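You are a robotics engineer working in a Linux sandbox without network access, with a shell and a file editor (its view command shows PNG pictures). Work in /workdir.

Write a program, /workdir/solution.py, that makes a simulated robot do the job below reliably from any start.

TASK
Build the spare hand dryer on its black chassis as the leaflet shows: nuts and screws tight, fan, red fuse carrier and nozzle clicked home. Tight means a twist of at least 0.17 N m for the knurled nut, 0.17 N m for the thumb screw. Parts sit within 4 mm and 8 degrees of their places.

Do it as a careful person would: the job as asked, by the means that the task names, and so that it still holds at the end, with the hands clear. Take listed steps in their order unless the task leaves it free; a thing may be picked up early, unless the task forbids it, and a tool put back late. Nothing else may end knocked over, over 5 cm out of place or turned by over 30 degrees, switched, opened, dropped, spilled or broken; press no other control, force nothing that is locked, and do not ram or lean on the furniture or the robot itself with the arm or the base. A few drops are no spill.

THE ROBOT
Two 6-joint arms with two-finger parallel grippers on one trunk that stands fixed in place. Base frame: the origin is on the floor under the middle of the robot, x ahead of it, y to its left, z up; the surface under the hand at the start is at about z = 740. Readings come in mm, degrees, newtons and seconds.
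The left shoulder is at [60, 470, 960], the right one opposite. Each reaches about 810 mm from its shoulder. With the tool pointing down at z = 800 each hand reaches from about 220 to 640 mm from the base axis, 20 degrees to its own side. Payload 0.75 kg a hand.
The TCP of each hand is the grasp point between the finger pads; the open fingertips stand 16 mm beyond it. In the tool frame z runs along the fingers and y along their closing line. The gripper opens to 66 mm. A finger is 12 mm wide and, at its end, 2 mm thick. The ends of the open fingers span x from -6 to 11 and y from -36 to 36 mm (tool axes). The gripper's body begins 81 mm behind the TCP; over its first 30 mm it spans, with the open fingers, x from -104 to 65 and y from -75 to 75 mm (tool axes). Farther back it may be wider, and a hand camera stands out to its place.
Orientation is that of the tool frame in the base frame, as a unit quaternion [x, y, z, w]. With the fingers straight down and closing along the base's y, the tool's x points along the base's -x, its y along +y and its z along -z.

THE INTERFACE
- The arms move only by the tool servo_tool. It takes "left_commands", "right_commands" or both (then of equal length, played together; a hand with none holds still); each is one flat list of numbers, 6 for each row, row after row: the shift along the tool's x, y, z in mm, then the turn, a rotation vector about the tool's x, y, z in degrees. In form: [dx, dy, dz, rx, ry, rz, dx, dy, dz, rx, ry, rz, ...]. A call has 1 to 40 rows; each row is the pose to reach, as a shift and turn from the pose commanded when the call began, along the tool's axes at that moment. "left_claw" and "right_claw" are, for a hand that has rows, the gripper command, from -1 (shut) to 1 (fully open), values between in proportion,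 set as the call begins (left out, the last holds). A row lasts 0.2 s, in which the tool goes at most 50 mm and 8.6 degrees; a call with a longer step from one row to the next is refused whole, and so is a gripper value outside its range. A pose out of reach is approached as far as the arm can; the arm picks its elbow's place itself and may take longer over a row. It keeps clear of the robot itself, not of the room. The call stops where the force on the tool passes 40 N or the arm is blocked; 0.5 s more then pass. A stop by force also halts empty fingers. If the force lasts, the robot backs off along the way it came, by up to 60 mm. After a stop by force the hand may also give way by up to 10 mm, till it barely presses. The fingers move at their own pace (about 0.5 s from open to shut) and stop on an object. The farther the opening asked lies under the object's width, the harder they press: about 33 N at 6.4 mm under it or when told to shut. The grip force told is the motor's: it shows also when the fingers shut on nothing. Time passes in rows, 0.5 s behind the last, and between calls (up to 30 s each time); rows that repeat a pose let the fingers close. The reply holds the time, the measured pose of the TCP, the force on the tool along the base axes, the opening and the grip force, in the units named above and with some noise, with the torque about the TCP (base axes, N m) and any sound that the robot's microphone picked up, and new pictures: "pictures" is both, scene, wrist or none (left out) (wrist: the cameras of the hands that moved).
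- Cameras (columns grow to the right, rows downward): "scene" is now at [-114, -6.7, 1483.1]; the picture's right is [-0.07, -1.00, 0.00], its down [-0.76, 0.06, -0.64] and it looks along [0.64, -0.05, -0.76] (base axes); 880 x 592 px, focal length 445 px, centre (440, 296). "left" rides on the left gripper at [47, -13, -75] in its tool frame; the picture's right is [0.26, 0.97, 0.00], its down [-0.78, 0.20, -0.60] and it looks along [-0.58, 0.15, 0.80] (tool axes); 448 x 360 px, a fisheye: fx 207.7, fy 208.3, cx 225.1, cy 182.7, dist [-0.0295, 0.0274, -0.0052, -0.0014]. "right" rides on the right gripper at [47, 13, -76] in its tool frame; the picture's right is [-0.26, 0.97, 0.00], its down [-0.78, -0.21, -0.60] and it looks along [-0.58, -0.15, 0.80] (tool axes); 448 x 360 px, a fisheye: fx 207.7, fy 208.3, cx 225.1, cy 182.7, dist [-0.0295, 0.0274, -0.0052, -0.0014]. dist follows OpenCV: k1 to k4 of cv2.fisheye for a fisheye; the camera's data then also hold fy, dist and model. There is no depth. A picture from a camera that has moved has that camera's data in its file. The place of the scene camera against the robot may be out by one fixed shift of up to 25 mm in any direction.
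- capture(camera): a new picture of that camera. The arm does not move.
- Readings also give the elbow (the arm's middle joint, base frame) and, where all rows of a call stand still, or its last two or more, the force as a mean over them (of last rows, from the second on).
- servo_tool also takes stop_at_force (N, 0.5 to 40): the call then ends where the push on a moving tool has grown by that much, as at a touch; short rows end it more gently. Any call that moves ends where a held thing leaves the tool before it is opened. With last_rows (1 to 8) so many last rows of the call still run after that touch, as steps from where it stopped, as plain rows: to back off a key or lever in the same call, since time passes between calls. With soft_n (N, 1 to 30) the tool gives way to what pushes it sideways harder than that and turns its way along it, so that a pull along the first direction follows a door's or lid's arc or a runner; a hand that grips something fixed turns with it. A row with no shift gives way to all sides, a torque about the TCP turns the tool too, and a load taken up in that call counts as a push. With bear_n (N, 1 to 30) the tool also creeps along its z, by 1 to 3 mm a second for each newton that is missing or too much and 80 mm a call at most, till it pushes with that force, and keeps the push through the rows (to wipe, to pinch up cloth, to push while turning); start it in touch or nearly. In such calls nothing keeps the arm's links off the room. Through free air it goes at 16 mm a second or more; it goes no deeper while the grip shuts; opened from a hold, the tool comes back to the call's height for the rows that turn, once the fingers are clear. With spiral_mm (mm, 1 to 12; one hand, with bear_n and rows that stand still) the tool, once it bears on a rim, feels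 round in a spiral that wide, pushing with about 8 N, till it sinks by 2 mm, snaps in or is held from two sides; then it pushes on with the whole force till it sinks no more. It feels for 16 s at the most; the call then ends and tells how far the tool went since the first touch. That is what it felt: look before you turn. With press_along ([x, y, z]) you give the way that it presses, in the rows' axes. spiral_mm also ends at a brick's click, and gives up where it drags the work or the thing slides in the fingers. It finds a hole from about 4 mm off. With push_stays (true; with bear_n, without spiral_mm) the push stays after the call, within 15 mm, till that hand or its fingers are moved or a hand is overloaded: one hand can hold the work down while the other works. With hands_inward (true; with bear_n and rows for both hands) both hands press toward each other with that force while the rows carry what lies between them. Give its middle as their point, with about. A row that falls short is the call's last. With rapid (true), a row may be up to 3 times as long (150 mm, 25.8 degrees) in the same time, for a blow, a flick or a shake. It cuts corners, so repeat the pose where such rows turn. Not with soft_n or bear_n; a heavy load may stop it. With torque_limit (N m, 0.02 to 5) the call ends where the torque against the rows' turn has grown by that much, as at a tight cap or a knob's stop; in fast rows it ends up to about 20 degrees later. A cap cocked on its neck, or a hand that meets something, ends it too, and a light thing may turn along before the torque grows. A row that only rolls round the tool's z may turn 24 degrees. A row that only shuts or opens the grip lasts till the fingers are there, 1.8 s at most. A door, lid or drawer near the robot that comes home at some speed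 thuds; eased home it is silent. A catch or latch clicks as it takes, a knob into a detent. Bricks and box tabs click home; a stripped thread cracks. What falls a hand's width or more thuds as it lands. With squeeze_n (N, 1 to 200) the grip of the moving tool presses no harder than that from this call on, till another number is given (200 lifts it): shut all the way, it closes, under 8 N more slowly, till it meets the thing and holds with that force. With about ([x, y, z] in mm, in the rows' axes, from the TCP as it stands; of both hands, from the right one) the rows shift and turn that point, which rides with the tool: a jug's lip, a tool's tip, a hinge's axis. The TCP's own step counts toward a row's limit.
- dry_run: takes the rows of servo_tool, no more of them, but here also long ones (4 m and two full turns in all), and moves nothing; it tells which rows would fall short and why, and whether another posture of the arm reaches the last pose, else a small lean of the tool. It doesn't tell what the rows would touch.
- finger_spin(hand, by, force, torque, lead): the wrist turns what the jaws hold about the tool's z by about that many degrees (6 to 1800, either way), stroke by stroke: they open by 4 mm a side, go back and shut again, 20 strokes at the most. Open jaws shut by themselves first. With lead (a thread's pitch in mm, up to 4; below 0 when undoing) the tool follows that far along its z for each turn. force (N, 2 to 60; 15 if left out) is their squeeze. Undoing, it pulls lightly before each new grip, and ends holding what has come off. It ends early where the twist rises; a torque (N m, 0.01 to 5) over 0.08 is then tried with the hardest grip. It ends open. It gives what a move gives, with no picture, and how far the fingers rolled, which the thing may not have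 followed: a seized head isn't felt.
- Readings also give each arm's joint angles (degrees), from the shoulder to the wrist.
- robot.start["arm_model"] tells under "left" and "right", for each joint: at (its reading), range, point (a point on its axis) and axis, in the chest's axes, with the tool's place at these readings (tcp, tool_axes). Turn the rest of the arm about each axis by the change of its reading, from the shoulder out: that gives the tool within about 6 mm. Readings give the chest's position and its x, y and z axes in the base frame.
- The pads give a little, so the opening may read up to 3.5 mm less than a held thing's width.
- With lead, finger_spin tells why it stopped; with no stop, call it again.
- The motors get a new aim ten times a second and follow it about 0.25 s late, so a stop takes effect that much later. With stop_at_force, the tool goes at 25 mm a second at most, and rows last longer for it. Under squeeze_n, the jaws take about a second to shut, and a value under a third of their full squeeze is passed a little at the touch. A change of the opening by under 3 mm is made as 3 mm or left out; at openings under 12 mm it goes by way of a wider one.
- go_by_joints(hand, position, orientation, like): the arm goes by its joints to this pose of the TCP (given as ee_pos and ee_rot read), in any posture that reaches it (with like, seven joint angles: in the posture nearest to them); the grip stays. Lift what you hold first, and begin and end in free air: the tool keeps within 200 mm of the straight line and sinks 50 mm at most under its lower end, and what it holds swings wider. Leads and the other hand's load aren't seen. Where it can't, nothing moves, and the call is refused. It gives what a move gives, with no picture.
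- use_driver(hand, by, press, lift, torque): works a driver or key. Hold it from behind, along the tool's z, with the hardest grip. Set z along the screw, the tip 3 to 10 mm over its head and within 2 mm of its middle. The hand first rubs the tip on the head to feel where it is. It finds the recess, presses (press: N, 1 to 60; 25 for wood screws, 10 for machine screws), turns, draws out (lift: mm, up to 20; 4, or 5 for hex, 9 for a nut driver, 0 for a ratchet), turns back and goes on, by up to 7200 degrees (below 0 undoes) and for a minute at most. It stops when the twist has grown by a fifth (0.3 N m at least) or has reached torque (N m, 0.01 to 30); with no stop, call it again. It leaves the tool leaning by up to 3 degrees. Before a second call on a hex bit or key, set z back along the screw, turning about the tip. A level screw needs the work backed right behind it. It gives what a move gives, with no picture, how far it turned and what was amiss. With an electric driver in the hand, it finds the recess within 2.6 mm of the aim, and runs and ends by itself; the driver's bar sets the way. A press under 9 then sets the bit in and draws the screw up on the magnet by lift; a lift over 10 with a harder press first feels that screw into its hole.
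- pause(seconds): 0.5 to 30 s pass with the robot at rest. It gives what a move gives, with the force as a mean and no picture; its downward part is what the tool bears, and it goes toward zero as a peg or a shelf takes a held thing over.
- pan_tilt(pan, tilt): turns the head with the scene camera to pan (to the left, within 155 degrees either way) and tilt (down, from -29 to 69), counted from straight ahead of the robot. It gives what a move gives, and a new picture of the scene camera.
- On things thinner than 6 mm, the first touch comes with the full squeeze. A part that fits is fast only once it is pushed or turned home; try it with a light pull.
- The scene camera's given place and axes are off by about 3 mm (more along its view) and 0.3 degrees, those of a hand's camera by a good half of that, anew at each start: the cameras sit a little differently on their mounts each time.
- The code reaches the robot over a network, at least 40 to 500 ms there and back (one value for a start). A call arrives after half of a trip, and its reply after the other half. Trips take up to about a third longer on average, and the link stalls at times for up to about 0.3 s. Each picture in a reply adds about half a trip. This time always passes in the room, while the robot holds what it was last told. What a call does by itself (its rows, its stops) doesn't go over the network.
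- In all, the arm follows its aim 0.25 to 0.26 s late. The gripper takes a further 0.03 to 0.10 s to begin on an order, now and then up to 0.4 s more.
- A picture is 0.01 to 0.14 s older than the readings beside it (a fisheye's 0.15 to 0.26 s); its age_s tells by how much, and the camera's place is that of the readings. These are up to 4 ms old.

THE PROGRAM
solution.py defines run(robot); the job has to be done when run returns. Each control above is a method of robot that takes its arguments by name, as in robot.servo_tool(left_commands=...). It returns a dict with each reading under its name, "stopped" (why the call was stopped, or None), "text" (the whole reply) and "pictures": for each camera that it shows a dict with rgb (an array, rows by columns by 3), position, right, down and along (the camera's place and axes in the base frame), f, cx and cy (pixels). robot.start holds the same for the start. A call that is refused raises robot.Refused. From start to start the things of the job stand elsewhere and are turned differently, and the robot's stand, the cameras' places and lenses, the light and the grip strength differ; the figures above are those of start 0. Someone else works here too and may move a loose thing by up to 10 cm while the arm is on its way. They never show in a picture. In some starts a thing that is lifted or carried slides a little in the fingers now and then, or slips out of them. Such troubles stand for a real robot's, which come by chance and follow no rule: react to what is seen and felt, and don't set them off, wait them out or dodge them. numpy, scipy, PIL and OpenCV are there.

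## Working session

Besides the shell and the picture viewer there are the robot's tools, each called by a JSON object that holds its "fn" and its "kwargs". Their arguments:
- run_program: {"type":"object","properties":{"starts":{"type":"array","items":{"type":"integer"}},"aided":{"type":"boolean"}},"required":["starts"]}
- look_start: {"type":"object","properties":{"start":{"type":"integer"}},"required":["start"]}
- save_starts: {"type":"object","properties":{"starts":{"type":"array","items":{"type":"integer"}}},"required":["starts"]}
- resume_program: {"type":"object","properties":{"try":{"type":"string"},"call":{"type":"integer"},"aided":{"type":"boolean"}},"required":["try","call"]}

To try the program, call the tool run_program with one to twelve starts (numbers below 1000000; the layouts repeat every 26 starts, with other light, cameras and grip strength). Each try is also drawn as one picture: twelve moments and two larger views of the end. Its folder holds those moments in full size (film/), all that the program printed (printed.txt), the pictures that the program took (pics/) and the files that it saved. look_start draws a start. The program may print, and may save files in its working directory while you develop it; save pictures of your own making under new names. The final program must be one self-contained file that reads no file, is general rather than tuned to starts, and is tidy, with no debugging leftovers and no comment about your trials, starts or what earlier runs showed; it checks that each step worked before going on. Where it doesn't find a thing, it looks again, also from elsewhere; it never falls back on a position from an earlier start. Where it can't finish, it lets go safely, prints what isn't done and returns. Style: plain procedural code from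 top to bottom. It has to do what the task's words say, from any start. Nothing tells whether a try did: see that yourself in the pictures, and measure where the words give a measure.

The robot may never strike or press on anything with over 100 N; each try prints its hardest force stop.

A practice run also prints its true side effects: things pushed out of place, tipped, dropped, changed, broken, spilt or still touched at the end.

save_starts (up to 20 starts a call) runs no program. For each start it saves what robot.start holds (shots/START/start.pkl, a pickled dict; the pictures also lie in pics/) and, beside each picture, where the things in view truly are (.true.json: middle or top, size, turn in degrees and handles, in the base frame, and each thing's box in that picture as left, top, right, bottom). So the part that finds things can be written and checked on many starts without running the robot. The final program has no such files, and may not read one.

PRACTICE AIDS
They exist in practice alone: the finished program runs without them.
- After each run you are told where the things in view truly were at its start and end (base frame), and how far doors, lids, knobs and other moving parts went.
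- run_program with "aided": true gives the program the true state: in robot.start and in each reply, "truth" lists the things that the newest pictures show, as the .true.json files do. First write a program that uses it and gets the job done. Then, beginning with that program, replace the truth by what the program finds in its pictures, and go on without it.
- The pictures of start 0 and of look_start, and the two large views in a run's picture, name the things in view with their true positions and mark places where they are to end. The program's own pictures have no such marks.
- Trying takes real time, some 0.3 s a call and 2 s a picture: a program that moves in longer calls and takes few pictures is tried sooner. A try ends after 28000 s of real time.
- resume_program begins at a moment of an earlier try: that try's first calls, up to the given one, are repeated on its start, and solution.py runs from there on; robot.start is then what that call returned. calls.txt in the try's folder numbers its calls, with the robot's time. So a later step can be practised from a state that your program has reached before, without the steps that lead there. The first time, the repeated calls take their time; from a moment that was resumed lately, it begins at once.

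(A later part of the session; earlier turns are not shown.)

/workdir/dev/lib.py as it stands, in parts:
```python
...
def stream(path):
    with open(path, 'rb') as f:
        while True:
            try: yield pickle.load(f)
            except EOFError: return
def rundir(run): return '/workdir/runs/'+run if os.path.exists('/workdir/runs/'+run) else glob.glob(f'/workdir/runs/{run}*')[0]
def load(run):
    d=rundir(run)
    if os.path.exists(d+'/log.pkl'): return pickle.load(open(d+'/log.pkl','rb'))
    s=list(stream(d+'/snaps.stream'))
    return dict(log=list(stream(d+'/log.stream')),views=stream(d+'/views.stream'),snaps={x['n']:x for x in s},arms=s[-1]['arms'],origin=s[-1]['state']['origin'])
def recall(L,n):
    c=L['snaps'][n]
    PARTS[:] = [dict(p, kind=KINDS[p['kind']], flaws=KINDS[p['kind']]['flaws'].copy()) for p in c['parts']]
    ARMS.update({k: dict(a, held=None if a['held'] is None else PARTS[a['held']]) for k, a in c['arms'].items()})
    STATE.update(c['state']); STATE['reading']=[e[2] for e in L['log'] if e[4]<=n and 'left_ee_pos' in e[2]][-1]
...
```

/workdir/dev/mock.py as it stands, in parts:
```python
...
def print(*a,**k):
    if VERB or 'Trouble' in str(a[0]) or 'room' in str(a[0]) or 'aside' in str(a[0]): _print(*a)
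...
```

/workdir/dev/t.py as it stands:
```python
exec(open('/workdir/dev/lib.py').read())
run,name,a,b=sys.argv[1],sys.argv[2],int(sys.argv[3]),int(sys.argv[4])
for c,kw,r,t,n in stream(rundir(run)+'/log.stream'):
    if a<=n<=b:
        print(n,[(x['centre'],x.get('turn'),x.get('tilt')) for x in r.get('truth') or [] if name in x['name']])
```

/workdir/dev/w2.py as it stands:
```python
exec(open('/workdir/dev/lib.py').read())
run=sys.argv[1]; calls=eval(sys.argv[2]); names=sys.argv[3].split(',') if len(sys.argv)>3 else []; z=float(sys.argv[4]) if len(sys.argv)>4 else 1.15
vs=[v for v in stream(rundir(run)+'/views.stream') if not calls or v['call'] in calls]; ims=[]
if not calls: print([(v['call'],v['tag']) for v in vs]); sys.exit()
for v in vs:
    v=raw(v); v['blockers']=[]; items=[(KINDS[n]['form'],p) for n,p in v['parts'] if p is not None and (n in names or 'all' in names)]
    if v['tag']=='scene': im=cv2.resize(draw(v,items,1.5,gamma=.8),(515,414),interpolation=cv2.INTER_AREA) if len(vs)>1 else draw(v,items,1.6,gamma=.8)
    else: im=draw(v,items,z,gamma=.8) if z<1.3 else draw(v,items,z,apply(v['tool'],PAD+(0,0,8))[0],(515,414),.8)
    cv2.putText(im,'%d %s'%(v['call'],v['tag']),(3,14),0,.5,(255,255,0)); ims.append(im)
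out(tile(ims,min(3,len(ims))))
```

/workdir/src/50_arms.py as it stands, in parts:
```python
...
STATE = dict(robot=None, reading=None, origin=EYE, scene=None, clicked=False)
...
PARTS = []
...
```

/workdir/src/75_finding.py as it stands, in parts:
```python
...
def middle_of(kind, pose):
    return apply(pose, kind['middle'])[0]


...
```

{"fn": "run_program", "kwargs": {"starts": [133,150,149,134,144,154,142,158,164,166,188,193], "aided": true}}

```text
start 133: the program ran to its end; ended at 2004 s after 696 calls; force stops 4, the hardest at 40 N; side effects: none; picture: runs/042_start133/film.png
truly, at the start (base frame, mm): motor middle [617.0, 384.0, 771.0], turned 92.0 degrees; dryer cover middle [480.0, -215.0, 802.0], turned -90.0 degrees; heater cassette middle [454.0, 391.0, 777.0], turned -67.0 degrees; sensor board middle [515.0, 292.0, 776.0], turned 151.0 degrees; air filter middle [423.0, 278.0, 777.0], turned -78.0 degrees; capacitor middle [523.0, 368.0, 775.0], turned 107.0 degrees; motor mount middle [253.0, -65.0, 750.0], turned -91.0 degrees; motor mount middle [531.0, 236.0, 755.0], turned -95.0 degrees; fan wheel middle [475.0, 173.0, 758.0], turned 0.0 degrees; fuse carrier middle [609.0, 80.0, 755.0], turned -47.0 degrees; nozzle middle [334.0, -305.0, 762.0], turned 88.0 degrees; knurled nut middle [250.0, 326.0, 751.0], turned -86.0 degrees; thumb screw middle [279.0, 171.0, 760.0], turned -176.0 degrees; knurled nut middle [313.0, 412.0, 756.0], turned 170.0 degrees; thumb screw middle [312.0, -242.0, 760.0], turned -129.0 degrees; grey work board middle [435.0, 30.0, 751.0], turned -90.0 degrees
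truly, at the end (base frame, mm): dryer cover middle [472.0, 27.0, 806.0], turned -89.0 degrees; heater cassette middle [440.0, 26.0, 781.0], turned 92.0 degrees; nozzle middle [436.0, 26.0, 857.0], turned -89.0 degrees; thumb screw middle [556.0, 97.0, 851.0], turned -21.0 degrees; thumb screw middle [387.0, -44.0, 851.0], turned -67.0 degrees
real 3043

start 150: the program ran to its end; ended at 701 s after 252 calls; force stops 0; side effects: none; picture: runs/042_start150/film.png
truly, at the start (base frame, mm): motor middle [595.0, 161.0, 774.0], turned -153.0 degrees; dryer cover middle [530.0, -483.0, 802.0], turned 19.0 degrees; heater cassette middle [465.0, -19.0, 777.0], turned 170.0 degrees; sensor board middle [351.0, 209.0, 776.0], turned 63.0 degrees; air filter middle [485.0, 116.0, 777.0], turned -2.0 degrees; capacitor middle [497.0, 32.0, 775.0], turned 88.0 degrees; motor mount middle [361.0, 98.0, 755.0], turned 141.0 degrees; fan wheel middle [622.0, 28.0, 758.0], turned -154.0 degrees; fuse carrier middle [311.0, -202.0, 755.0], turned 53.0 degrees; nozzle middle [356.0, -499.0, 762.0], turned -178.0 degrees; knurled nut middle [418.0, 163.0, 756.0], turned 100.0 degrees; thumb screw middle [355.0, -11.0, 760.0], turned 165.0 degrees; knurled nut middle [415.0, 47.0, 756.0], turned -96.0 degrees; thumb screw middle [360.0, -383.0, 764.0], turned 90.0 degrees; grey work board middle [485.0, -170.0, 751.0], turned -90.0 degrees; dryer chassis middle [520.0, -170.0, 795.0], turned -90.0 degrees
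truly, at the end (base frame, mm): motor middle [595.0, 161.0, 774.0], turned -153.0 degrees; dryer cover middle [530.0, -483.0, 802.0], turned 19.0 degrees; heater cassette middle [465.0, -19.0, 777.0], turned 170.0 degrees; sensor board middle [351.0, 209.0, 776.0], turned 63.0 degrees; air filter middle [485.0, 116.0, 777.0], turned -2.0 degrees; capacitor middle [497.0, 32.0, 775.0], turned 88.0 degrees; motor mount middle [613.0, -94.0, 771.0], turned 60.0 degrees; motor mount middle [676.0, -109.0, 746.0], turned 94.0 degrees; fan wheel middle [622.0, 28.0, 758.0], turned -154.0 degrees; fuse carrier middle [310.0, -202.0, 755.0], turned 53.0 degrees; nozzle middle [356.0, -499.0, 762.0], turned -178.0 degrees; knurled nut middle [418.0, 163.0, 756.0], turned 100.0 degrees; thumb screw middle [355.0, -11.0, 760.0], turned 165.0 degrees; knurled nut middle [415.0, 47.0, 756.0], turned -96.0 degrees; thumb screw middle [360.0, -383.0, 764.0], turned 90.0 degrees; dryer chassis middle [557.0, -143.0, 795.0], turned -101.0 degrees
real 983

start 149: the program ran to its end; ended at 2166 s after 858 calls; force stops 0; side effects: none; picture: runs/042_start149/film.png
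truly, at the start (base frame, mm): motor middle [673.0, 311.0, 774.0], turned 168.0 degrees; dryer cover middle [562.0, -198.0, 802.0], turned -8.0 degrees; heater cassette middle [556.0, 409.0, 777.0], turned -165.0 degrees; sensor board middle [700.0, 206.0, 776.0], turned -73.0 degrees; air filter middle [544.0, 348.0, 777.0], turned 55.0 degrees; capacitor middle [448.0, 240.0, 775.0], turned 106.0 degrees; motor mount middle [539.0, 249.0, 755.0], turned -82.0 degrees; motor mount middle [407.0, 68.0, 755.0], turned 170.0 degrees; fan wheel middle [632.0, 194.0, 758.0], turned -35.0 degrees; fuse carrier middle [403.0, -88.0, 756.0], turned 107.0 degrees; nozzle middle [410.0, -275.0, 762.0], turned -90.0 degrees; knurled nut middle [384.0, 244.0, 756.0], turned 135.0 degrees; thumb screw middle [357.0, 197.0, 751.0], turned -58.0 degrees; knurled nut middle [412.0, 396.0, 756.0], turned -38.0 degrees; thumb screw middle [410.0, -183.0, 764.0], turned 90.0 degrees; grey work board middle [535.0, 30.0, 751.0], turned -90.0 degrees
truly, at the end (base frame, mm): dryer cover middle [568.0, 32.0, 807.0], turned -90.0 degrees; nozzle middle [532.0, 32.0, 857.0], turned 90.0 degrees; thumb screw middle [656.0, 100.0, 851.0], turned -35.0 degrees; thumb screw middle [483.0, -37.0, 851.0], turned -17.0 degrees
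real 3527

start 134: the program ran to its end; ended at 1951 s after 736 calls; force stops 0; side effects: none; picture: runs/042_start134/film.png
truly, at the start (base frame, mm): motor middle [644.0, 375.0, 774.0], turned 94.0 degrees; dryer cover middle [547.0, -279.0, 802.0], turned 86.0 degrees; heater cassette middle [537.0, 249.0, 777.0], turned -4.0 degrees; sensor board middle [356.0, 325.0, 776.0], turned -45.0 degrees; air filter middle [387.0, 216.0, 777.0], turned 31.0 degrees; capacitor middle [358.0, 463.0, 752.0], turned 178.0 degrees; motor mount middle [441.0, -85.0, 755.0], turned 171.0 degrees; motor mount middle [635.0, 198.0, 755.0], turned 107.0 degrees; fan wheel middle [519.0, 426.0, 757.0], turned 141.0 degrees; fuse carrier middle [431.0, 250.0, 756.0], turned 83.0 degrees; nozzle middle [345.0, -296.0, 762.0], turned 87.0 degrees; knurled nut middle [329.0, 232.0, 756.0], turned 104.0 degrees; thumb screw middle [392.0, -35.0, 760.0], turned 88.0 degrees; knurled nut middle [306.0, 59.0, 752.0], turned 163.0 degrees; thumb screw middle [369.0, -219.0, 761.0], turned -180.0 degrees; grey work board middle [485.0, 30.0, 751.0], turned -90.0 degrees
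truly, at the end (base frame, mm): dryer cover middle [519.0, 33.0, 806.0], turned -89.0 degrees; heater cassette middle [487.0, 33.0, 781.0], turned -89.0 degrees; nozzle middle [483.0, 33.0, 857.0], turned 92.0 degrees; thumb screw middle [603.0, 104.0, 851.0], turned 30.0 degrees; thumb screw middle [435.0, -38.0, 851.0], turned 180.0 degrees
real 2923

start 144: the program ran to its end; ended at 1876 s after 776 calls; force stops 0; side effects: none; picture: runs/042_start144/film.png
truly, at the start (base frame, mm): motor middle [607.0, 206.0, 774.0], turned -50.0 degrees; dryer cover middle [502.0, -491.0, 802.0], turned 0.0 degrees; heater cassette middle [488.0, 17.0, 777.0], turned -170.0 degrees; sensor board middle [362.0, -107.0, 776.0], turned -97.0 degrees; air filter middle [395.0, -24.0, 777.0], turned 78.0 degrees; capacitor middle [338.0, 107.0, 775.0], turned 42.0 degrees; motor mount middle [473.0, 231.0, 750.0], turned -179.0 degrees; motor mount middle [306.0, 230.0, 746.0], turned -110.0 degrees; fan wheel middle [600.0, -18.0, 758.0], turned 90.0 degrees; fuse carrier middle [511.0, 224.0, 755.0], turned 153.0 degrees; nozzle middle [362.0, -439.0, 762.0], turned -9.0 degrees; knurled nut middle [339.0, 31.0, 756.0], turned -14.0 degrees; thumb screw middle [362.0, -206.0, 760.0], turned 15.0 degrees; knurled nut middle [503.0, 119.0, 756.0], turned -37.0 degrees; thumb screw middle [360.0, -383.0, 764.0], turned 90.0 degrees; grey work board middle [485.0, -170.0, 751.0], turned -90.0 degrees
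truly, at the end (base frame, mm): dryer cover middle [520.0, -167.0, 806.0], turned -90.0 degrees; sensor board middle [444.0, -167.0, 781.0], turned 90.0 degrees; fuse carrier middle [451.0, -108.0, 769.0], turned 90.0 degrees; nozzle middle [484.0, -167.0, 857.0], turned 93.0 degrees; thumb screw middle [605.0, -98.0, 851.0], turned 62.0 degrees; thumb screw middle [434.0, -237.0, 851.0], turned -4.0 degrees
real 2826

start 154: the program ran to its end; ended at 1675 s after 699 calls; force stops 0; side effects: none; picture: runs/042_start154/film.png
truly, at the start (base frame, mm): motor middle [326.0, 179.0, 774.0], turned -84.0 degrees; dryer cover middle [530.0, -215.0, 802.0], turned -90.0 degrees; heater cassette middle [564.0, 364.0, 777.0], turned -161.0 degrees; sensor board middle [462.0, 215.0, 776.0], turned 67.0 degrees; air filter middle [326.0, 296.0, 777.0], turned -19.0 degrees; capacitor middle [430.0, 382.0, 775.0], turned 149.0 degrees; motor mount middle [539.0, -90.0, 755.0], turned -111.0 degrees; motor mount middle [393.0, 204.0, 755.0], turned 1.0 degrees; fan wheel middle [541.0, 182.0, 758.0], turned -75.0 degrees; fuse carrier middle [564.0, 262.0, 756.0], turned 120.0 degrees; nozzle middle [353.0, -318.0, 762.0], turned 155.0 degrees; knurled nut middle [488.0, 276.0, 756.0], turned -54.0 degrees; thumb screw middle [328.0, -54.0, 760.0], turned 116.0 degrees; knurled nut middle [341.0, 40.0, 756.0], turned 179.0 degrees; thumb screw middle [390.0, -202.0, 760.0], turned 155.0 degrees; grey work board middle [485.0, 30.0, 751.0], turned -90.0 degrees
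truly, at the end (base frame, mm): dryer cover middle [515.0, 28.0, 806.0], turned -90.0 degrees; heater cassette middle [484.0, 27.0, 781.0], turned -90.0 degrees; nozzle middle [479.0, 27.0, 857.0], turned -90.0 degrees; thumb screw middle [601.0, 97.0, 851.0], turned 86.0 degrees; thumb screw middle [430.0, -42.0, 851.0], turned 17.0 degrees
real 2709

start 142: the program ran to its end; ended at 1732 s after 671 calls; force stops 0; side effects: none; picture: runs/042_start142/film.png
truly, at the start (base frame, mm): motor middle [652.0, 394.0, 774.0], turned -23.0 degrees; dryer cover middle [525.0, -264.0, 802.0], turned -1.0 degrees; heater cassette middle [538.0, 298.0, 777.0], turned -67.0 degrees; sensor board middle [427.0, 198.0, 776.0], turned -161.0 degrees; air filter middle [383.0, 305.0, 777.0], turned -109.0 degrees; capacitor middle [326.0, 178.0, 775.0], turned -161.0 degrees; motor mount middle [407.0, 408.0, 755.0], turned 36.0 degrees; motor mount middle [438.0, 243.0, 755.0], turned 4.0 degrees; fan wheel middle [600.0, 182.0, 758.0], turned 90.0 degrees; fuse carrier middle [362.0, -63.0, 756.0], turned 66.0 degrees; nozzle middle [369.0, -296.0, 762.0], turned -37.0 degrees; knurled nut middle [481.0, 411.0, 756.0], turned -54.0 degrees; thumb screw middle [305.0, -168.0, 751.0], turned 64.0 degrees; knurled nut middle [598.0, 313.0, 756.0], turned 112.0 degrees; thumb screw middle [358.0, -220.0, 760.0], turned 22.0 degrees; grey work board middle [485.0, 30.0, 751.0], turned -90.0 degrees
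truly, at the end (base frame, mm): dryer cover middle [521.0, 31.0, 807.0], turned -90.0 degrees; heater cassette middle [489.0, 28.0, 781.0], turned -90.0 degrees; nozzle middle [485.0, 31.0, 857.0], turned 91.0 degrees; thumb screw middle [606.0, 99.0, 851.0], turned 138.0 degrees; thumb screw middle [435.0, -40.0, 851.0], turned -11.0 degrees
real 2452

start 158: the program ran to its end; ended at 1331 s after 455 calls; force stops 0; side effects: dryer filter on the floor; picture: runs/042_start158/film.png
truly, at the start (base frame, mm): motor middle [628.0, 315.0, 774.0], turned -173.0 degrees; dryer cover middle [530.0, -215.0, 802.0], turned -90.0 degrees; heater cassette middle [510.0, 359.0, 777.0], turned 52.0 degrees; sensor board middle [348.0, 74.0, 776.0], turned 112.0 degrees; air filter middle [316.0, 414.0, 777.0], turned -19.0 degrees; capacitor middle [647.0, 97.0, 775.0], turned -180.0 degrees; motor mount middle [376.0, 399.0, 755.0], turned 15.0 degrees; motor mount middle [608.0, 147.0, 755.0], turned -100.0 degrees; fan wheel middle [511.0, 248.0, 758.0], turned 7.0 degrees; fuse carrier middle [438.0, 244.0, 756.0], turned 84.0 degrees; nozzle middle [364.0, -315.0, 762.0], turned -17.0 degrees; knurled nut middle [595.0, 411.0, 756.0], turned -40.0 degrees; thumb screw middle [326.0, -107.0, 761.0], turned -101.0 degrees; knurled nut middle [306.0, 322.0, 752.0], turned 63.0 degrees; thumb screw middle [394.0, -181.0, 761.0], turned 92.0 degrees; grey work board middle [485.0, 30.0, 751.0], turned -90.0 degrees
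truly, at the end (base frame, mm): motor middle [576.0, 232.0, 774.0], turned 121.0 degrees; dryer cover middle [530.0, -215.0, 802.0], turned -90.0 degrees; heater cassette middle [510.0, 359.0, 777.0], turned 52.0 degrees; sensor board middle [348.0, 74.0, 776.0], turned 112.0 degrees; air filter middle [169.0, 406.0, 8.0], turned -117.0 degrees; capacitor middle [647.0, 97.0, 775.0], turned -180.0 degrees; motor mount middle [567.0, 87.0, 771.0], turned 102.0 degrees; motor mount middle [569.0, -30.0, 771.0], turned -86.0 degrees; fan wheel middle [511.0, 248.0, 758.0], turned 7.0 degrees; fuse carrier middle [438.0, 244.0, 756.0], turned 84.0 degrees; nozzle middle [364.0, -315.0, 762.0], turned -17.0 degrees; knurled nut middle [595.0, 411.0, 756.0], turned -40.0 degrees; thumb screw middle [326.0, -107.0, 761.0], turned -101.0 degrees; knurled nut middle [306.0, 322.0, 752.0], turned 62.0 degrees; thumb screw middle [394.0, -181.0, 761.0], turned 92.0 degrees; dryer chassis middle [522.0, 28.0, 795.0], turned -90.0 degrees
real 1687

start 164: the program ran to its end; ended at 1801 s after 674 calls; force stops 0; side effects: none; picture: runs/042_start164/film.png
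truly, at the start (base frame, mm): motor middle [450.0, 9.0, 774.0], turned -110.0 degrees; dryer cover middle [533.0, -453.0, 802.0], turned -83.0 degrees; heater cassette middle [348.0, -60.0, 777.0], turned 126.0 degrees; sensor board middle [514.0, 142.0, 776.0], turned -33.0 degrees; air filter middle [450.0, 194.0, 777.0], turned 163.0 degrees; capacitor middle [365.0, 247.0, 752.0], turned -179.0 degrees; motor mount middle [306.0, 150.0, 750.0], turned -106.0 degrees; motor mount middle [329.0, -259.0, 755.0], turned 163.0 degrees; fan wheel middle [623.0, 108.0, 758.0], turned 165.0 degrees; fuse carrier middle [524.0, 1.0, 756.0], turned 84.0 degrees; nozzle middle [366.0, -453.0, 762.0], turned 27.0 degrees; knurled nut middle [594.0, 235.0, 751.0], turned -180.0 degrees; thumb screw middle [513.0, -286.0, 760.0], turned 144.0 degrees; knurled nut middle [410.0, 123.0, 756.0], turned -134.0 degrees; thumb screw middle [360.0, -383.0, 764.0], turned 90.0 degrees; grey work board middle [485.0, -170.0, 751.0], turned -90.0 degrees
truly, at the end (base frame, mm): motor middle [552.0, -180.0, 802.0], turned -84.0 degrees; dryer cover middle [534.0, -453.0, 802.0], turned -83.0 degrees; heater cassette middle [349.0, -60.0, 777.0], turned 126.0 degrees; sensor board middle [515.0, 142.0, 776.0], turned -33.0 degrees; air filter middle [451.0, 194.0, 777.0], turned 163.0 degrees; capacitor middle [365.0, 247.0, 752.0], turned -179.0 degrees; motor mount middle [547.0, -122.0, 771.0], turned -137.0 degrees; fan wheel middle [624.0, 108.0, 758.0], turned 165.0 degrees; fuse carrier middle [525.0, 1.0, 756.0], turned 84.0 degrees; nozzle middle [367.0, -453.0, 762.0], turned 27.0 degrees; knurled nut middle [558.0, -237.0, 788.0], turned 60.0 degrees; thumb screw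 middle [514.0, -286.0, 760.0], turned 144.0 degrees; knurled nut middle [546.0, -122.0, 788.0], turned 133.0 degrees; thumb screw middle [361.0, -383.0, 764.0], turned 90.0 degrees
real 4319

start 166: the program ran to its end; ended at 1722 s after 602 calls; force stops 0; side effects: none; picture: runs/042_start166/film.png
truly, at the start (base frame, mm): motor middle [566.0, 314.0, 774.0], turned 31.0 degrees; dryer cover middle [480.0, -251.0, 802.0], turned 166.0 degrees; heater cassette middle [346.0, 262.0, 777.0], turned -116.0 degrees; sensor board middle [390.0, 177.0, 776.0], turned 28.0 degrees; air filter middle [446.0, 463.0, 748.0], turned 47.0 degrees; capacitor middle [309.0, 375.0, 775.0], turned -2.0 degrees; motor mount middle [416.0, 229.0, 755.0], turned 134.0 degrees; motor mount middle [354.0, 385.0, 755.0], turned -147.0 degrees; fan wheel middle [550.0, 182.0, 758.0], turned 90.0 degrees; fuse carrier middle [420.0, 417.0, 756.0], turned 43.0 degrees; nozzle middle [294.0, -284.0, 762.0], turned -83.0 degrees; knurled nut middle [293.0, 36.0, 756.0], turned -119.0 degrees; thumb screw middle [268.0, -142.0, 760.0], turned 149.0 degrees; knurled nut middle [266.0, 327.0, 756.0], turned 18.0 degrees; thumb screw middle [320.0, -219.0, 761.0], turned -1.0 degrees; grey work board middle [435.0, 30.0, 751.0], turned -90.0 degrees
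truly, at the end (base frame, mm): motor middle [525.0, 31.0, 802.0], turned -94.0 degrees; dryer cover middle [481.0, -251.0, 802.0], turned 166.0 degrees; heater cassette middle [347.0, 262.0, 777.0], turned -116.0 degrees; sensor board middle [391.0, 177.0, 776.0], turned 28.0 degrees; air filter middle [446.0, 463.0, 748.0], turned 47.0 degrees; capacitor middle [310.0, 375.0, 775.0], turned -2.0 degrees; motor mount middle [521.0, -26.0, 771.0], turned -121.0 degrees; fan wheel middle [551.0, 182.0, 758.0], turned 90.0 degrees; fuse carrier middle [421.0, 417.0, 756.0], turned 43.0 degrees; nozzle middle [295.0, -284.0, 762.0], turned -83.0 degrees; knurled nut middle [529.0, 90.0, 788.0], turned -9.0 degrees; thumb screw middle [269.0, -142.0, 760.0], turned 149.0 degrees; knurled nut middle [521.0, -26.0, 788.0], turned 84.0 degrees; thumb screw middle [321.0, -219.0, 761.0], turned -1.0 degrees
real 3718

start 188: the program ran to its end; ended at 1308 s after 490 calls; force stops 0; side effects: none; picture: runs/042_start188/film.png
truly, at the start (base frame, mm): motor middle [388.0, 265.0, 774.0], turned -1.0 degrees; dryer cover middle [473.0, -406.0, 802.0], turned 81.0 degrees; heater cassette middle [453.0, 142.0, 777.0], turned -122.0 degrees; sensor board middle [287.0, 19.0, 776.0], turned -158.0 degrees; air filter middle [388.0, 179.0, 777.0], turned -146.0 degrees; capacitor middle [352.0, 20.0, 775.0], turned -150.0 degrees; motor mount middle [326.0, -184.0, 755.0], turned 40.0 degrees; motor mount middle [296.0, -56.0, 755.0], turned -152.0 degrees; fan wheel middle [572.0, 36.0, 758.0], turned 5.0 degrees; fuse carrier middle [571.0, 193.0, 756.0], turned 56.0 degrees; nozzle middle [312.0, -465.0, 762.0], turned -4.0 degrees;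 knurled nut middle [483.0, 26.0, 756.0], turned -88.0 degrees; thumb screw middle [285.0, -124.0, 760.0], turned 115.0 degrees; knurled nut middle [537.0, 131.0, 756.0], turned -169.0 degrees; thumb screw middle [289.0, -369.0, 761.0], turned -32.0 degrees; dryer chassis middle [470.0, -120.0, 795.0], turned -90.0 degrees
truly, at the end (base frame, mm): motor middle [389.0, 266.0, 774.0], turned -1.0 degrees; dryer cover middle [472.0, -117.0, 806.0], turned -90.0 degrees; heater cassette middle [454.0, 143.0, 777.0], turned -122.0 degrees; sensor board middle [288.0, 20.0, 776.0], turned -158.0 degrees; air filter middle [389.0, 180.0, 777.0], turned -146.0 degrees; capacitor middle [353.0, 21.0, 775.0], turned -150.0 degrees; motor mount middle [327.0, -183.0, 755.0], turned 40.0 degrees; motor mount middle [297.0, -55.0, 755.0], turned -152.0 degrees; fan wheel middle [573.0, 37.0, 758.0], turned 5.0 degrees; fuse carrier middle [572.0, 194.0, 756.0], turned 56.0 degrees; nozzle middle [436.0, -117.0, 857.0], turned -90.0 degrees; knurled nut middle [484.0, 27.0, 756.0], turned -88.0 degrees; thumb screw middle [558.0, -47.0, 845.0], turned -157.0 degrees; knurled nut middle [538.0, 132.0, 756.0], turned -169.0 degrees; thumb screw middle [387.0, -185.0, 845.0], turned 101.0 degrees
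real 3041

start 193: the program ran to its end; ended at 533 s after 145 calls; force stops 0; side effects: none; picture: runs/042_start193/film.png
truly, at the start (base frame, mm): motor middle [645.0, 303.0, 774.0], turned -50.0 degrees; dryer cover middle [526.0, -284.0, 802.0], turned 153.0 degrees; heater cassette middle [548.0, 272.0, 777.0], turned 86.0 degrees; sensor board middle [534.0, 136.0, 776.0], turned 114.0 degrees; air filter middle [403.0, 179.0, 777.0], turned 15.0 degrees; capacitor middle [340.0, 94.0, 775.0], turned -138.0 degrees; motor mount middle [316.0, 190.0, 755.0], turned 174.0 degrees; motor mount middle [596.0, 210.0, 755.0], turned -168.0 degrees; fan wheel middle [600.0, 132.0, 758.0], turned 90.0 degrees; fuse carrier middle [662.0, 186.0, 754.0], turned -27.0 degrees; nozzle middle [349.0, -293.0, 762.0], turned -171.0 degrees; knurled nut middle [527.0, 204.0, 756.0], turned 49.0 degrees; thumb screw middle [319.0, -76.0, 760.0], turned -113.0 degrees; knurled nut middle [493.0, 347.0, 756.0], turned 46.0 degrees; thumb screw middle [360.0, -233.0, 764.0], turned 90.0 degrees; grey work board middle [485.0, -20.0, 751.0], turned -90.0 degrees
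truly, at the end (base frame, mm): motor middle [645.0, 303.0, 774.0], turned -50.0 degrees; dryer cover middle [526.0, -284.0, 802.0], turned 153.0 degrees; heater cassette middle [548.0, 272.0, 777.0], turned 86.0 degrees; sensor board middle [534.0, 136.0, 776.0], turned 114.0 degrees; air filter middle [403.0, 179.0, 777.0], turned 15.0 degrees; capacitor middle [340.0, 94.0, 775.0], turned -138.0 degrees; motor mount middle [316.0, 190.0, 755.0], turned 174.0 degrees; motor mount middle [596.0, 210.0, 755.0], turned -168.0 degrees; fan wheel middle [600.0, 132.0, 758.0], turned 90.0 degrees; fuse carrier middle [662.0, 186.0, 754.0], turned -27.0 degrees; nozzle middle [349.0, -293.0, 762.0], turned -171.0 degrees; knurled nut middle [527.0, 204.0, 756.0], turned 49.0 degrees; thumb screw middle [319.0, -76.0, 760.0], turned -113.0 degrees; knurled nut middle [493.0, 347.0, 756.0], turned 46.0 degrees; thumb screw middle [360.0, -233.0, 764.0], turned 90.0 degrees
real 985
```

```bash
cd /workdir; for s in 133 150 149 134 144 154 142 158 164 166 188 193; do echo == $s; grep -E "Trouble|HEARD|STOPPED|FAILED|SHORT|room|aside|Error|ABORT" runs/042_start$s/debug.txt | grep -v "HEARD snap" | cut -c1-140 | head -14; done
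```

```text
== 133
 316 Trouble: the knurled nut is not where it was.
 468   room -40 []
 475 STOPPED stopped in row 9 (left hand): the force on the tool passed its limit at 40 N (the readings are from after the stop); the comman
 475 Trouble: the left arm was stopped in row 9 (left hand): the force on the tool passed its limit at 40 N (the readings are from after the
 482   room -40 []
 487 STOPPED stopped in row 10 (left hand): the force on the tool passed its limit at 40 N (the readings are from after the stop); the comma
 487 Trouble: the left arm was stopped in row 10 (left hand): the force on the tool passed its limit at 40 N (the readings are from after th
 494   room -40 []
 499 STOPPED stopped in row 11 (left hand): the force on the tool passed its limit at 40 N (the readings are from after the stop); the comma
 499 Trouble: the left arm was stopped in row 11 (left hand): the force on the tool passed its limit at 40 N (the readings are from after th
 506   room -40 []
 511 STOPPED stopped in row 10 (left hand): the force on the tool passed its limit at 40 N (the readings are from after the stop); the comma
 511 Trouble: the left arm was stopped in row 10 (left hand): the force on the tool passed its limit at 40 N (the readings are from after th
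 511 FAILED fuse carrier it does not work
== 150
 224   room 40 []
 232 Trouble: the chassis does not show.
 238 Trouble: no hand can bring the motor mount to its place.
 246 Trouble: no hand can bring the motor mount to its place.
 252 Trouble: no hand can bring the motor mount to its place.
 252 FAILED motor mount it does not work
 252 ABORTED
== 149
 180   room 0 ['cover']
 180   aside cover 82
 564 Trouble: the fuse carrier has not clicked.
 758 Trouble: the thumb screw is not in the fingers.
 766 Trouble: the thumb screw is not where it was.
== 134
 325 STOPPED stopped in row 6 (right hand): the held thing left the tool; the commanded pose is now the measured one
 325 Trouble: the right arm was stopped in row 6 (right hand): the held thing left the tool; the commanded pose is now the measured one.
== 144
 210   room 0 ['fuse carrier']
 210   aside fuse carrier 66
 406   room 0 ['heater cassette']
 406   aside heater cassette 42
== 154
 196   room 0 ['cover']
 196   aside cover 199
== 142
== 158
 258 STOPPED stopped in row 5 (left hand): the held thing left the tool; the commanded pose is now the measured one
 258 Trouble: the left arm was stopped in row 5 (left hand): the held thing left the tool; the commanded pose is now the measured one.
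 270 HEARD thud
 306 STOPPED stopped in row 6 (left hand): the held thing left the tool; the commanded pose is now the measured one
 306 HEARD thud
 306 Trouble: the left arm was stopped in row 6 (left hand): the held thing left the tool; the commanded pose is now the measured one.
 391 Trouble: the air filter is not to be found.
 455 Trouble: the air filter is not to be found.
 455 FAILED motor it does not work
 455 ABORTED
== 164
== 166
== 188
== 193
  69 Trouble: no hand can see the place.
  94 Trouble: no hand can see the place.
 119 Trouble: no hand can see the place.
 144 Trouble: no hand can see the place.
```

```bash
cd /workdir; head -12 runs/042_start193/debug.txt | cut -c1-150; echo; sed -n '/ 2[0-9][0-9] /p' runs/042_start158/debug.txt | cut -c1-170 | tail -32;  sed -n '/^ 3[01][0-9] /p' runs/042_start158/debug.txt | cut -c1-170; python dev/t.py 042_start158 motor 250 310 | awk 'NR==1||$0!=p{print} {p=$0}' | cut -c1-150 | uniq -f1
```

```text
  44 @ calibrated clock 166 real 141 cpu 5 rss 144
  69 Trouble: no hand can see the place.
  70 @ calibrated clock 264 real 505 cpu 63 rss 252
  94 Trouble: no hand can see the place.
  95 @ calibrated clock 354 real 691 cpu 159 rss 257
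 119 Trouble: no hand can see the place.
 120 @ calibrated clock 444 real 830 cpu 221 rss 257
 144 Trouble: no hand can see the place.
 144 Giving up. Not done: cover, thumb screw, thumb screw, nozzle.
 145 @ end clock 533 real 985 cpu 305 rss 257

 225    hold [ 0.08  0.    0.02  0.02  0.32 -0.03] 1.05 16.8 [-1.6  0.   3.   0.2  0.  -1. ] 1.23
 225    sight chassis [ 0.25  0.82 -0.39  0.05  0.03 -0.54] 0.75 616
 230    land [ 2.51 -0.78  1.15 -0.52 -0.58  0.04] 6.1
 231    land [ 2.95 -1.49  2.08 -0.87 -0.9  -0.  ] 2.4
 232    land [ 1.04  0.55  0.93 -0.49 -0.52  0.16] 5.4
 233    land [-0.18 -0.28  0.75 -0.65 -0.3  -0.09] 4.5
 236    hold [-0.02  0.    0.    0.01  0.41 -0.02] 1.11 16.8 [-1.3  0.   2.3  0.1  0.3 -0.4] 1.22
 236    sight chassis [-0.28  0.39 -0.17  0.01  0.08 -0.04] 0.76 598
 237    land [ 3.32 -0.61  0.87 -0.62 -0.37  0.05] 5.6
 238    land [ 1.59  1.5   0.74 -0.31 -0.48 -0.08] 6.0
 239    land [ 0.69 -0.29  1.04 -0.4  -0.66 -0.03] 4.0
 240    land [-1.74  0.5  -3.7  -0.1  -0.21  0.05] 4.4
 242    lowered [ 1.85 -2.02 11.05 -0.55 -0.51 -0.25] [-9.6  9.4 12.4]
 247    sight chassis [ 0.92 -2.92  0.04 -0.   -0.04  0.73] 0.74 1172
 249    sight chassis [-0.24  0.15  0.55  0.23  0.   -0.03] 0.74 945
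 249    seat [ 0.11 -0.58 -0.71 -0.03  0.18  7.89] 0.92 0.9 0.2
 249 @ motor mount clock 759 real 1092 cpu 108 rss 257
 249 Done: motor mount.
 251   plan 57 left True 30.0
 253    seen [-1.04 -0.58 -0.01  0.03  0.03 -0.25] 0.35
 256    at [-0.21  0.36  0.65 -0.22  0.41  0.13]
 258 STOPPED stopped in row 5 (left hand): the held thing left the tool; the commanded pose is now the measured one
 258 Trouble: the left arm was stopped in row 5 (left hand): the held thing left the tool; the commanded pose is now the measured one.
 261   watch motor 0.73
 265   inspect motor [109. 286.  25.] 2 -0.2 0.02
 267   inspect motor [109. 286.  25.] 3 -0.27 0.13
 270 HEARD thud
 271   inspect motor [-224.  394.   14.] 2 -0.2 0.22
 274   inspect motor [-224.  394.   14.] 3 -0.25 0.25
 279   inspect motor [-227.  384.   15.] 2 -0.58 0.12
 282   inspect motor [-227.  384.   15.] 3 -1.24 0.01
 455 @ end clock 1331 real 1687 cpu 212 rss 263
 306 STOPPED stopped in row 6 (left hand): the held thing left the tool; the commanded pose is now the measured one
 306 HEARD thud
 306 Trouble: the left arm was stopped in row 6 (left hand): the held thing left the tool; the commanded pose is now the measured one.
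 309   watch air filter 0.9
 313   inspect air filter [-203.  384.   29.] 2 -0.15 0.06
 315   inspect air filter [-203.  384.   29.] 3 -0.59 0.04
250 [([628.0, 315.0, 774.0], None, 0), ([567.0, 87.0, 771.0], None, 0), ([568.0, -30.0, 771.0], None, 0)]
258 [([629.0, 312.0, 774.0], None, 0), ([567.0, 87.0, 771.0], None, 0), ([568.0, -30.0, 771.0], None, 0)]
259 [([319.0, 502.0, 1020.0], None, 25), ([567.0, 87.0, 771.0], None, 0), ([568.0, -30.0, 771.0], None, 0)]
260 [([320.0, 503.0, 1012.0], None, 23), ([567.0, 87.0, 771.0], None, 0), ([568.0, -30.0, 771.0], None, 0)]
261 [([320.0, 504.0, 1012.0], None, 23), ([567.0, 87.0, 771.0], None, 0), ([568.0, -30.0, 771.0], None, 0)]
262 [([593.0, 332.0, 895.0], None, 27), ([567.0, 87.0, 771.0], None, 0), ([568.0, -30.0, 771.0], None, 0)]
264 [([648.0, 388.0, 890.0], None, 27), ([567.0, 87.0, 771.0], None, 0), ([568.0, -30.0, 771.0], None, 0)]
265 [([648.0, 388.0, 889.0], None, 27), ([567.0, 87.0, 771.0], None, 0), ([568.0, -30.0, 771.0], None, 0)]
266 [([610.0, 255.0, 894.0], None, 26), ([567.0, 87.0, 771.0], None, 0), ([568.0, -30.0, 771.0], None, 0)]
268 [([298.0, 402.0, 852.0], None, 11), ([567.0, 87.0, 771.0], None, 0), ([568.0, -30.0, 771.0], None, 0)]
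270 [([290.0, 468.0, 831.0], None, 24), ([567.0, 87.0, 771.0], None, 0), ([568.0, -30.0, 771.0], None, 0)]
271 [([291.0, 468.0, 831.0], None, 24), ([567.0, 87.0, 771.0], None, 0), ([568.0, -30.0, 771.0], None, 0)]
272 [([295.0, 340.0, 832.0], None, 25), ([567.0, 87.0, 771.0], None, 0), ([568.0, -30.0, 771.0], None, 0)]
273 [([297.0, 343.0, 799.0], None, 25), ([567.0, 87.0, 771.0], None, 0), ([568.0, -30.0, 771.0], None, 0)]
274 [([297.0, 342.0, 799.0], None, 25), ([567.0, 87.0, 771.0], None, 0), ([568.0, -30.0, 771.0], None, 0)]
275 [([295.0, 333.0, 833.0], None, 25), ([567.0, 87.0, 771.0], None, 0), ([568.0, -30.0, 771.0], None, 0)]
276 [([296.0, 331.0, 802.0], None, 25), ([567.0, 87.0, 771.0], None, 0), ([568.0, -30.0, 771.0], None, 0)]
278 [([324.0, 396.0, 850.0], None, 17), ([567.0, 87.0, 771.0], None, 0), ([568.0, -30.0, 771.0], None, 0)]
279 [([324.0, 397.0, 850.0], None, 17), ([567.0, 87.0, 771.0], None, 0), ([568.0, -30.0, 771.0], None, 0)]
280 [([324.0, 489.0, 829.0], None, 33), ([567.0, 87.0, 771.0], None, 0), ([568.0, -30.0, 771.0], None, 0)]
281 [([327.0, 489.0, 800.0], None, 33), ([567.0, 87.0, 771.0], None, 0), ([568.0, -30.0, 771.0], None, 0)]
283 [([316.0, 503.0, 1018.0], None, 22), ([567.0, 87.0, 771.0], None, 0), ([568.0, -30.0, 771.0], None, 0)]
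285 [([316.0, 502.0, 1017.0], None, 21), ([567.0, 87.0, 771.0], None, 0), ([568.0, -30.0, 771.0], None, 0)]
287 [([315.0, 502.0, 1017.0], None, 21), ([567.0, 87.0, 771.0], None, 0), ([568.0, -30.0, 771.0], None, 0)]
295 [([314.0, 502.0, 1017.0], None, 21), ([567.0, 87.0, 771.0], None, 0), ([568.0, -30.0, 771.0], None, 0)]
298 [([369.0, 294.0, 912.0], None, 12), ([567.0, 87.0, 771.0], None, 0), ([568.0, -30.0, 771.0], None, 0)]
300 [([386.0, 389.0, 922.0], None, 4), ([567.0, 87.0, 771.0], None, 0), ([568.0, -30.0, 771.0], None, 0)]
301 [([386.0, 389.0, 923.0], None, 4), ([567.0, 87.0, 771.0], None, 0), ([568.0, -30.0, 771.0], None, 0)]
302 [([550.0, 409.0, 913.0], None, 11), ([567.0, 87.0, 771.0], None, 0), ([568.0, -30.0, 771.0], None, 0)]
304 [([557.0, 300.0, 919.0], None, 11), ([567.0, 87.0, 771.0], None, 0), ([568.0, -30.0, 771.0], None, 0)]
305 [([558.0, 300.0, 920.0], None, 11), ([567.0, 87.0, 771.0], None, 0), ([568.0, -30.0, 771.0], None, 0)]
306 [([576.0, 232.0, 774.0], None, 0), ([567.0, 87.0, 771.0], None, 0), ([569.0, -30.0, 771.0], None, 0)]
```

```bash
cd /workdir; cat > dev/lg.py <<'E'
exec(open('/workdir/dev/lib.py').read())
run,hand,a,b=sys.argv[1],sys.argv[2],int(sys.argv[3]),int(sys.argv[4])
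for c,kw,r,dt,n in stream(rundir(run)+'/log.stream'):
    if a<=n<=b and hand+'_ee_pos' in r:
        print(n,c[:5],[k[:1] for k in kw if 'commands' in k],sum(len(v)//6 for k,v in kw.items() if 'commands' in k),'claw',[round(v,2) for k,v in kw.items() if 'claw' in k],r[hand+'_ee_pos'],'open',r[hand+'_opening'],r[hand+'_grip_force'],'F',r[hand+'_wrist_force'],'T',r[hand+'_ft_torque'],(r.get('stopped') or '')[:60],r.get('heard') or '')
E
python dev/lg.py 042_start158 left 253 261; python dev/lg.py 042_start134 right 321 330; sed -n '/^ 3[123][0-9] /p' runs/042_start134/debug.txt | cut -c1-170;  python dev/w2.py 042_start158 "[253,265]" motor 1.7
```

```text
253 servo ['l'] 2 claw [] [624.1, 326.3, 806.4] open 57.4 0.0 F [-20.1, 1.9, 2.2] T [0.09, 0.02, -0.19]  
254 servo ['l'] 4 claw [] [629.7, 325.3, 810.6] open 57.4 0.1 F [10.3, -0.6, -4.3] T [0.16, 0.01, 0.05]  
255 servo ['l'] 4 claw [] [629.8, 324.6, 814.6] open 57.4 0.1 F [25.8, -1.6, -3.8] T [0.12, 0.12, -0.02]  
256 servo ['l'] 7 claw [] [628.3, 324.4, 774.4] open 57.4 0.1 F [-16.4, 2.2, 3.9] T [0.1, 0.14, -0.01]  
257 servo ['l'] 1 claw [-1.0] [628.7, 324.0, 774.4] open 43.0 32.8 F [-21.0, 3.4, 4.1] T [0.0, -0.05, 0.05]  
258 servo ['l'] 5 claw [] [630.3, 325.6, 801.7] open 4.5 33.0 F [15.1, -1.3, 1.3] T [-0.01, 0.31, -0.04] stopped in row 5 (left hand): the held thing left the tool;  
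259 servo ['l'] 20 claw [] [317.3, 503.6, 1054.5] open 4.5 32.8 F [7.3, 1.1, 1.4] T [-0.06, -0.02, 0.08]  
260 go_by [] 0 claw [] [319.2, 504.9, 1046.1] open 4.5 32.9 F [1.3, 0.3, 1.3] T [-0.05, 0.1, -0.09]  
321 servo ['r'] 4 claw [] [373.1, 167.7, 781.4] open 37.4 0.0 F [6.1, 12.8, -6.4] T [-0.01, -0.03, 0.06]  
322 servo ['r'] 5 claw [] [373.6, 167.7, 764.4] open 37.4 0.0 F [-9.8, -20.5, 4.6] T [0.09, -0.02, -0.05]  
323 servo ['r'] 4 claw [] [371.8, 167.7, 760.8] open 37.4 0.0 F [-4.5, -11.6, 4.7] T [0.1, 0.03, 0.02]  
324 servo ['r'] 1 claw [-1.0] [371.7, 167.9, 760.7] open 21.8 32.8 F [-3.0, -5.5, 3.6] T [-0.18, 0.01, -0.09]  
325 servo ['r'] 6 claw [] [373.3, 168.3, 782.1] open 0.0 22.7 F [-0.7, -4.8, -0.1] T [-0.02, 0.0, 0.02] stopped in row 6 (right hand): the held thing left the tool; 
326 servo ['r'] 40 claw [] [321.5, -505.8, 1059.8] open 0.0 22.9 F [7.9, 0.3, 3.7] T [-0.1, -0.12, 0.11]  
327 servo ['r'] 1 claw [] [321.1, -505.9, 1059.6] open 0.0 23.3 F [7.5, -0.7, 3.5] T [-0.08, -0.1, 0.15]  
328 go_by [] 0 claw [] [319.4, -505.8, 1048.1] open 0.0 22.6 F [0.6, 2.2, 3.9] T [-0.04, 0.09, -0.07]  
330 servo ['l'] 19 claw [] [318.8, -506.0, 1046.7] open 0.0 22.5 F [-0.6, 1.2, 3.3] T [-0.04, 0.12, -0.12]  
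 311    sight chassis [ 0.03  0.28  0.25  0.07 -0.1   0.03] 0.71 1177
 313    sight chassis [ 0.4  -1.01 -0.04  0.1   0.14  0.48] 0.68 626
 313    seat [  0.52   0.37   5.85  -1.26  -0.98 134.11] 1.26 0.5 1.3
 313 @ knurled nut clock 903 real 1128 cpu 76 rss 320
 313 Done: knurled nut.
 315   plan 128 right True 40.0
 319    seen [-0.08 -0.23 -0.01 -0.01  0.    0.12] 0.55
 323    at [-0.89  0.16 -0.1  -0.21 -0.13  0.07]
 325 STOPPED stopped in row 6 (right hand): the held thing left the tool; the commanded pose is now the measured one
 325 Trouble: the right arm was stopped in row 6 (right hand): the held thing left the tool; the commanded pose is now the measured one.
 329   watch knurled nut 0.07
 334   inspect knurled nut [-143.  151.    7.] 2 1.13 0.71
 334   plan 139 left False 0.0
 337    seen [-0.08 -0.16 -0.    0.01  0.   -0.04] 1.04
```

View /workdir/pics/m.png

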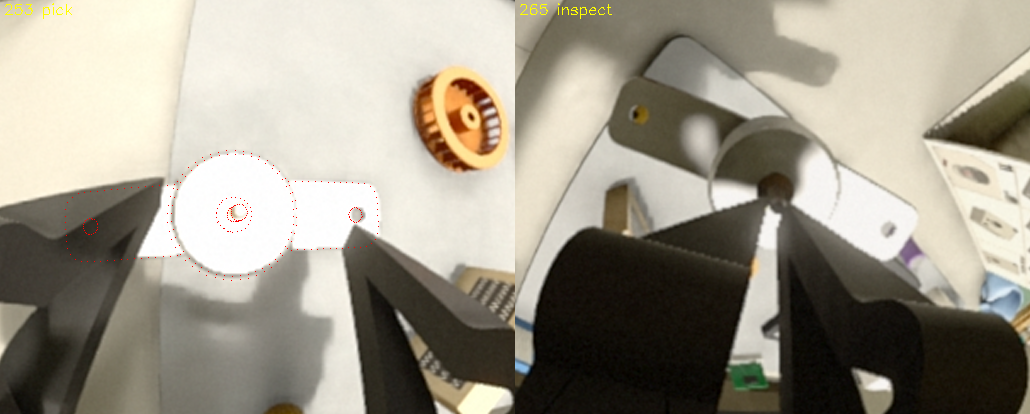

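```bash
cd /workdir; cat > /tmp/a.py <<'E'
exec(open('/workdir/dev/lib.py').read())
L=load('042_start193'); recall(L,69)
print(STATE['origin'][:3,3])
for p in PARTS: print(p['kind']['name'], None if p['pose'] is None else (middle_of(p['kind'],p['pose'])+STATE['origin'][:3,3]).round(), None if p['pose'] is None else (middle_of(p['kind'],p['pose'])).round())
E
python /tmp/a.py; python dev/lg.py 042_start133 left 468 477;  python dev/lg.py 042_start150 right 224 232; sed -n '/^ 2[23][0-9] /p' runs/042_start150/debug.txt | cut -c1-170; python dev/t.py 042_start150 chassis 224 232;  python dev/t.py 042_start133 chassis 468 477
```

```text
[518.94 -21.16 744.66]
chassis [519. -21. 791.] [ 0.  0. 47.]
cover None None
fuse carrier [663. 185. 749.] [144. 206.   4.]
capacitor [339.  93. 771.] [-180.  114.   27.]
air filter [403. 179. 772.] [-116.  200.   27.]
sensor board [535. 136. 773.] [ 16. 157.  28.]
fan wheel [601. 131. 754.] [ 82. 152.   9.]
screw holder [ 359. -206.  752.] [-160. -185.    7.]
heater cassette [549. 272. 773.] [ 30. 293.  28.]
motor [647. 302. 769.] [128. 323.  24.]
knurled nut [528. 204. 752.] [  9. 225.   7.]
knurled nut [494. 346. 751.] [-25. 367.   7.]
nozzle [ 348. -294.  757.] [-171. -273.   13.]
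thumb screw [ 359. -234.  761.] [-160. -212.   16.]
thumb screw [319. -77. 756.] [-200.  -55.   12.]
motor mount [597. 209. 751.] [ 78. 230.   6.]
motor mount [317. 190. 750.] [-202.  211.    5.]
469 servo ['l'] 17 claw [1.0] [467.1, 132.2, 793.3] open 66.1 0.0 F [-10.8, 10.2, 2.9] T [-0.04, 0.08, -0.05]  
470 servo ['l'] 6 claw [] [471.8, 126.6, 790.6] open 66.1 0.0 F [2.2, -1.5, 4.8] T [0.04, 0.11, -0.09]  
471 servo ['l'] 4 claw [] [471.0, 126.7, 782.6] open 66.1 0.2 F [1.9, -0.6, 3.4] T [0.15, 0.04, 0.09]  
472 servo ['l'] 4 claw [] [469.0, 129.7, 778.5] open 66.1 0.0 F [-11.6, 9.2, 2.4] T [-0.05, -0.11, 0.07]  
473 servo ['l'] 4 claw [] [470.5, 127.4, 780.3] open 66.1 0.2 F [3.6, -2.2, -6.3] T [0.06, 0.0, 0.06]  
474 servo ['l'] 5 claw [] [469.7, 127.3, 768.0] open 66.1 0.2 F [-4.1, 3.8, 3.9] T [0.0, -0.04, 0.01]  
475 servo ['l'] 15 claw [] [470.6, 122.2, 767.2] open 65.9 0.0 F [10.5, -9.7, 1.4] T [0.08, 0.15, -0.02] stopped in row 9 (left hand): the force on the tool passed i 
476 servo ['l'] 23 claw [] [319.9, 507.3, 1053.7] open 66.1 0.0 F [7.6, 0.2, 3.0] T [0.11, -0.13, 0.09]  
477 go_by [] 0 claw [] [319.4, 506.8, 1047.2] open 66.1 0.0 F [0.8, 0.1, 4.3] T [0.11, 0.06, 0.04]  
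225 servo ['r'] 15 claw [1.0] [513.1, -276.0, 793.5] open 65.6 0.0 F [-11.2, -6.0, 3.4] T [0.03, 0.13, 0.09]  
226 servo ['r'] 6 claw [] [521.2, -277.9, 789.0] open 65.6 0.0 F [-5.2, -1.1, 3.1] T [0.06, -0.01, 0.09]  
227 servo ['r'] 4 claw [] [521.8, -276.2, 780.9] open 65.6 0.1 F [-2.9, -2.0, 3.0] T [-0.06, 0.15, -0.01]  
228 servo ['r'] 6 claw [] [522.2, -275.9, 769.4] open 65.6 0.2 F [-1.9, -1.2, 3.6] T [-0.06, 0.13, 0.02]  
229 servo ['r'] 15 claw [] [525.0, -270.5, 767.3] open 65.9 2.2 F [-27.2, -25.5, 15.1] T [0.46, 0.23, 0.96]  
230 servo ['r'] 9 claw [] [528.6, -267.5, 768.5] open 65.9 2.2 F [5.1, -8.3, -1.7] T [-0.16, 0.3, 0.54]  
231 servo ['r'] 14 claw [] [495.9, -158.9, 933.1] open 65.6 0.0 F [6.4, 3.3, -3.2] T [-0.13, 0.09, -0.09]  
232 servo ['r'] 2 claw [] [495.9, -158.7, 933.5] open 65.6 0.0 F [2.3, 1.6, -2.9] T [-0.09, 0.02, -0.04]  
 220    sight chassis [ 0.2   0.38 -0.03  0.1  -0.11 -0.13] 0.73 1135
 222    sight chassis [-0.3   0.26 -0.24 -0.06  0.24  0.07] 0.72 768
 222    seat [  -0.29   -0.56    0.37    3.23    4.06 -164.46] 0.68 1.1 3.6
 222 @ motor mount clock 600 real 841 cpu 77 rss 320
 222 Done: motor mount.
 224   room 40 []
 232    sight chassis [ 2.05 -4.25  0.36 -0.11 -0.1   0.07] 0.17 1226
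 232    sight chassis [  2.24 -26.51   0.41  -0.07   0.01   0.01] 0.32 1194
 232 Trouble: the chassis does not show.
 234   watch motor mount 0.16
 238   inspect motor mount [134.  66.   5.] 2 0.56 0.15
 238 Trouble: no hand can bring the motor mount to its place.
224 []
225 [([520.0, -170.0, 795.0], None, 0)]
226 [([520.0, -170.0, 795.0], None, 0)]
227 [([520.0, -170.0, 795.0], None, 0)]
228 [([520.0, -170.0, 795.0], None, 0)]
229 [([520.0, -170.0, 795.0], None, 0)]
230 [([522.0, -167.0, 795.0], None, 0)]
231 [([522.0, -166.0, 795.0], None, 0)]
232 [([522.0, -166.0, 795.0], None, 0)]
468 []
469 [([471.0, 30.0, 795.0], None, 0)]
470 [([471.0, 30.0, 795.0], None, 0)]
471 [([471.0, 30.0, 795.0], None, 0)]
472 [([471.0, 30.0, 795.0], None, 0)]
473 [([471.0, 30.0, 795.0], None, 0)]
474 [([471.0, 30.0, 795.0], None, 0)]
475 [([471.0, 29.0, 795.0], None, 0)]
476 []
477 []
```

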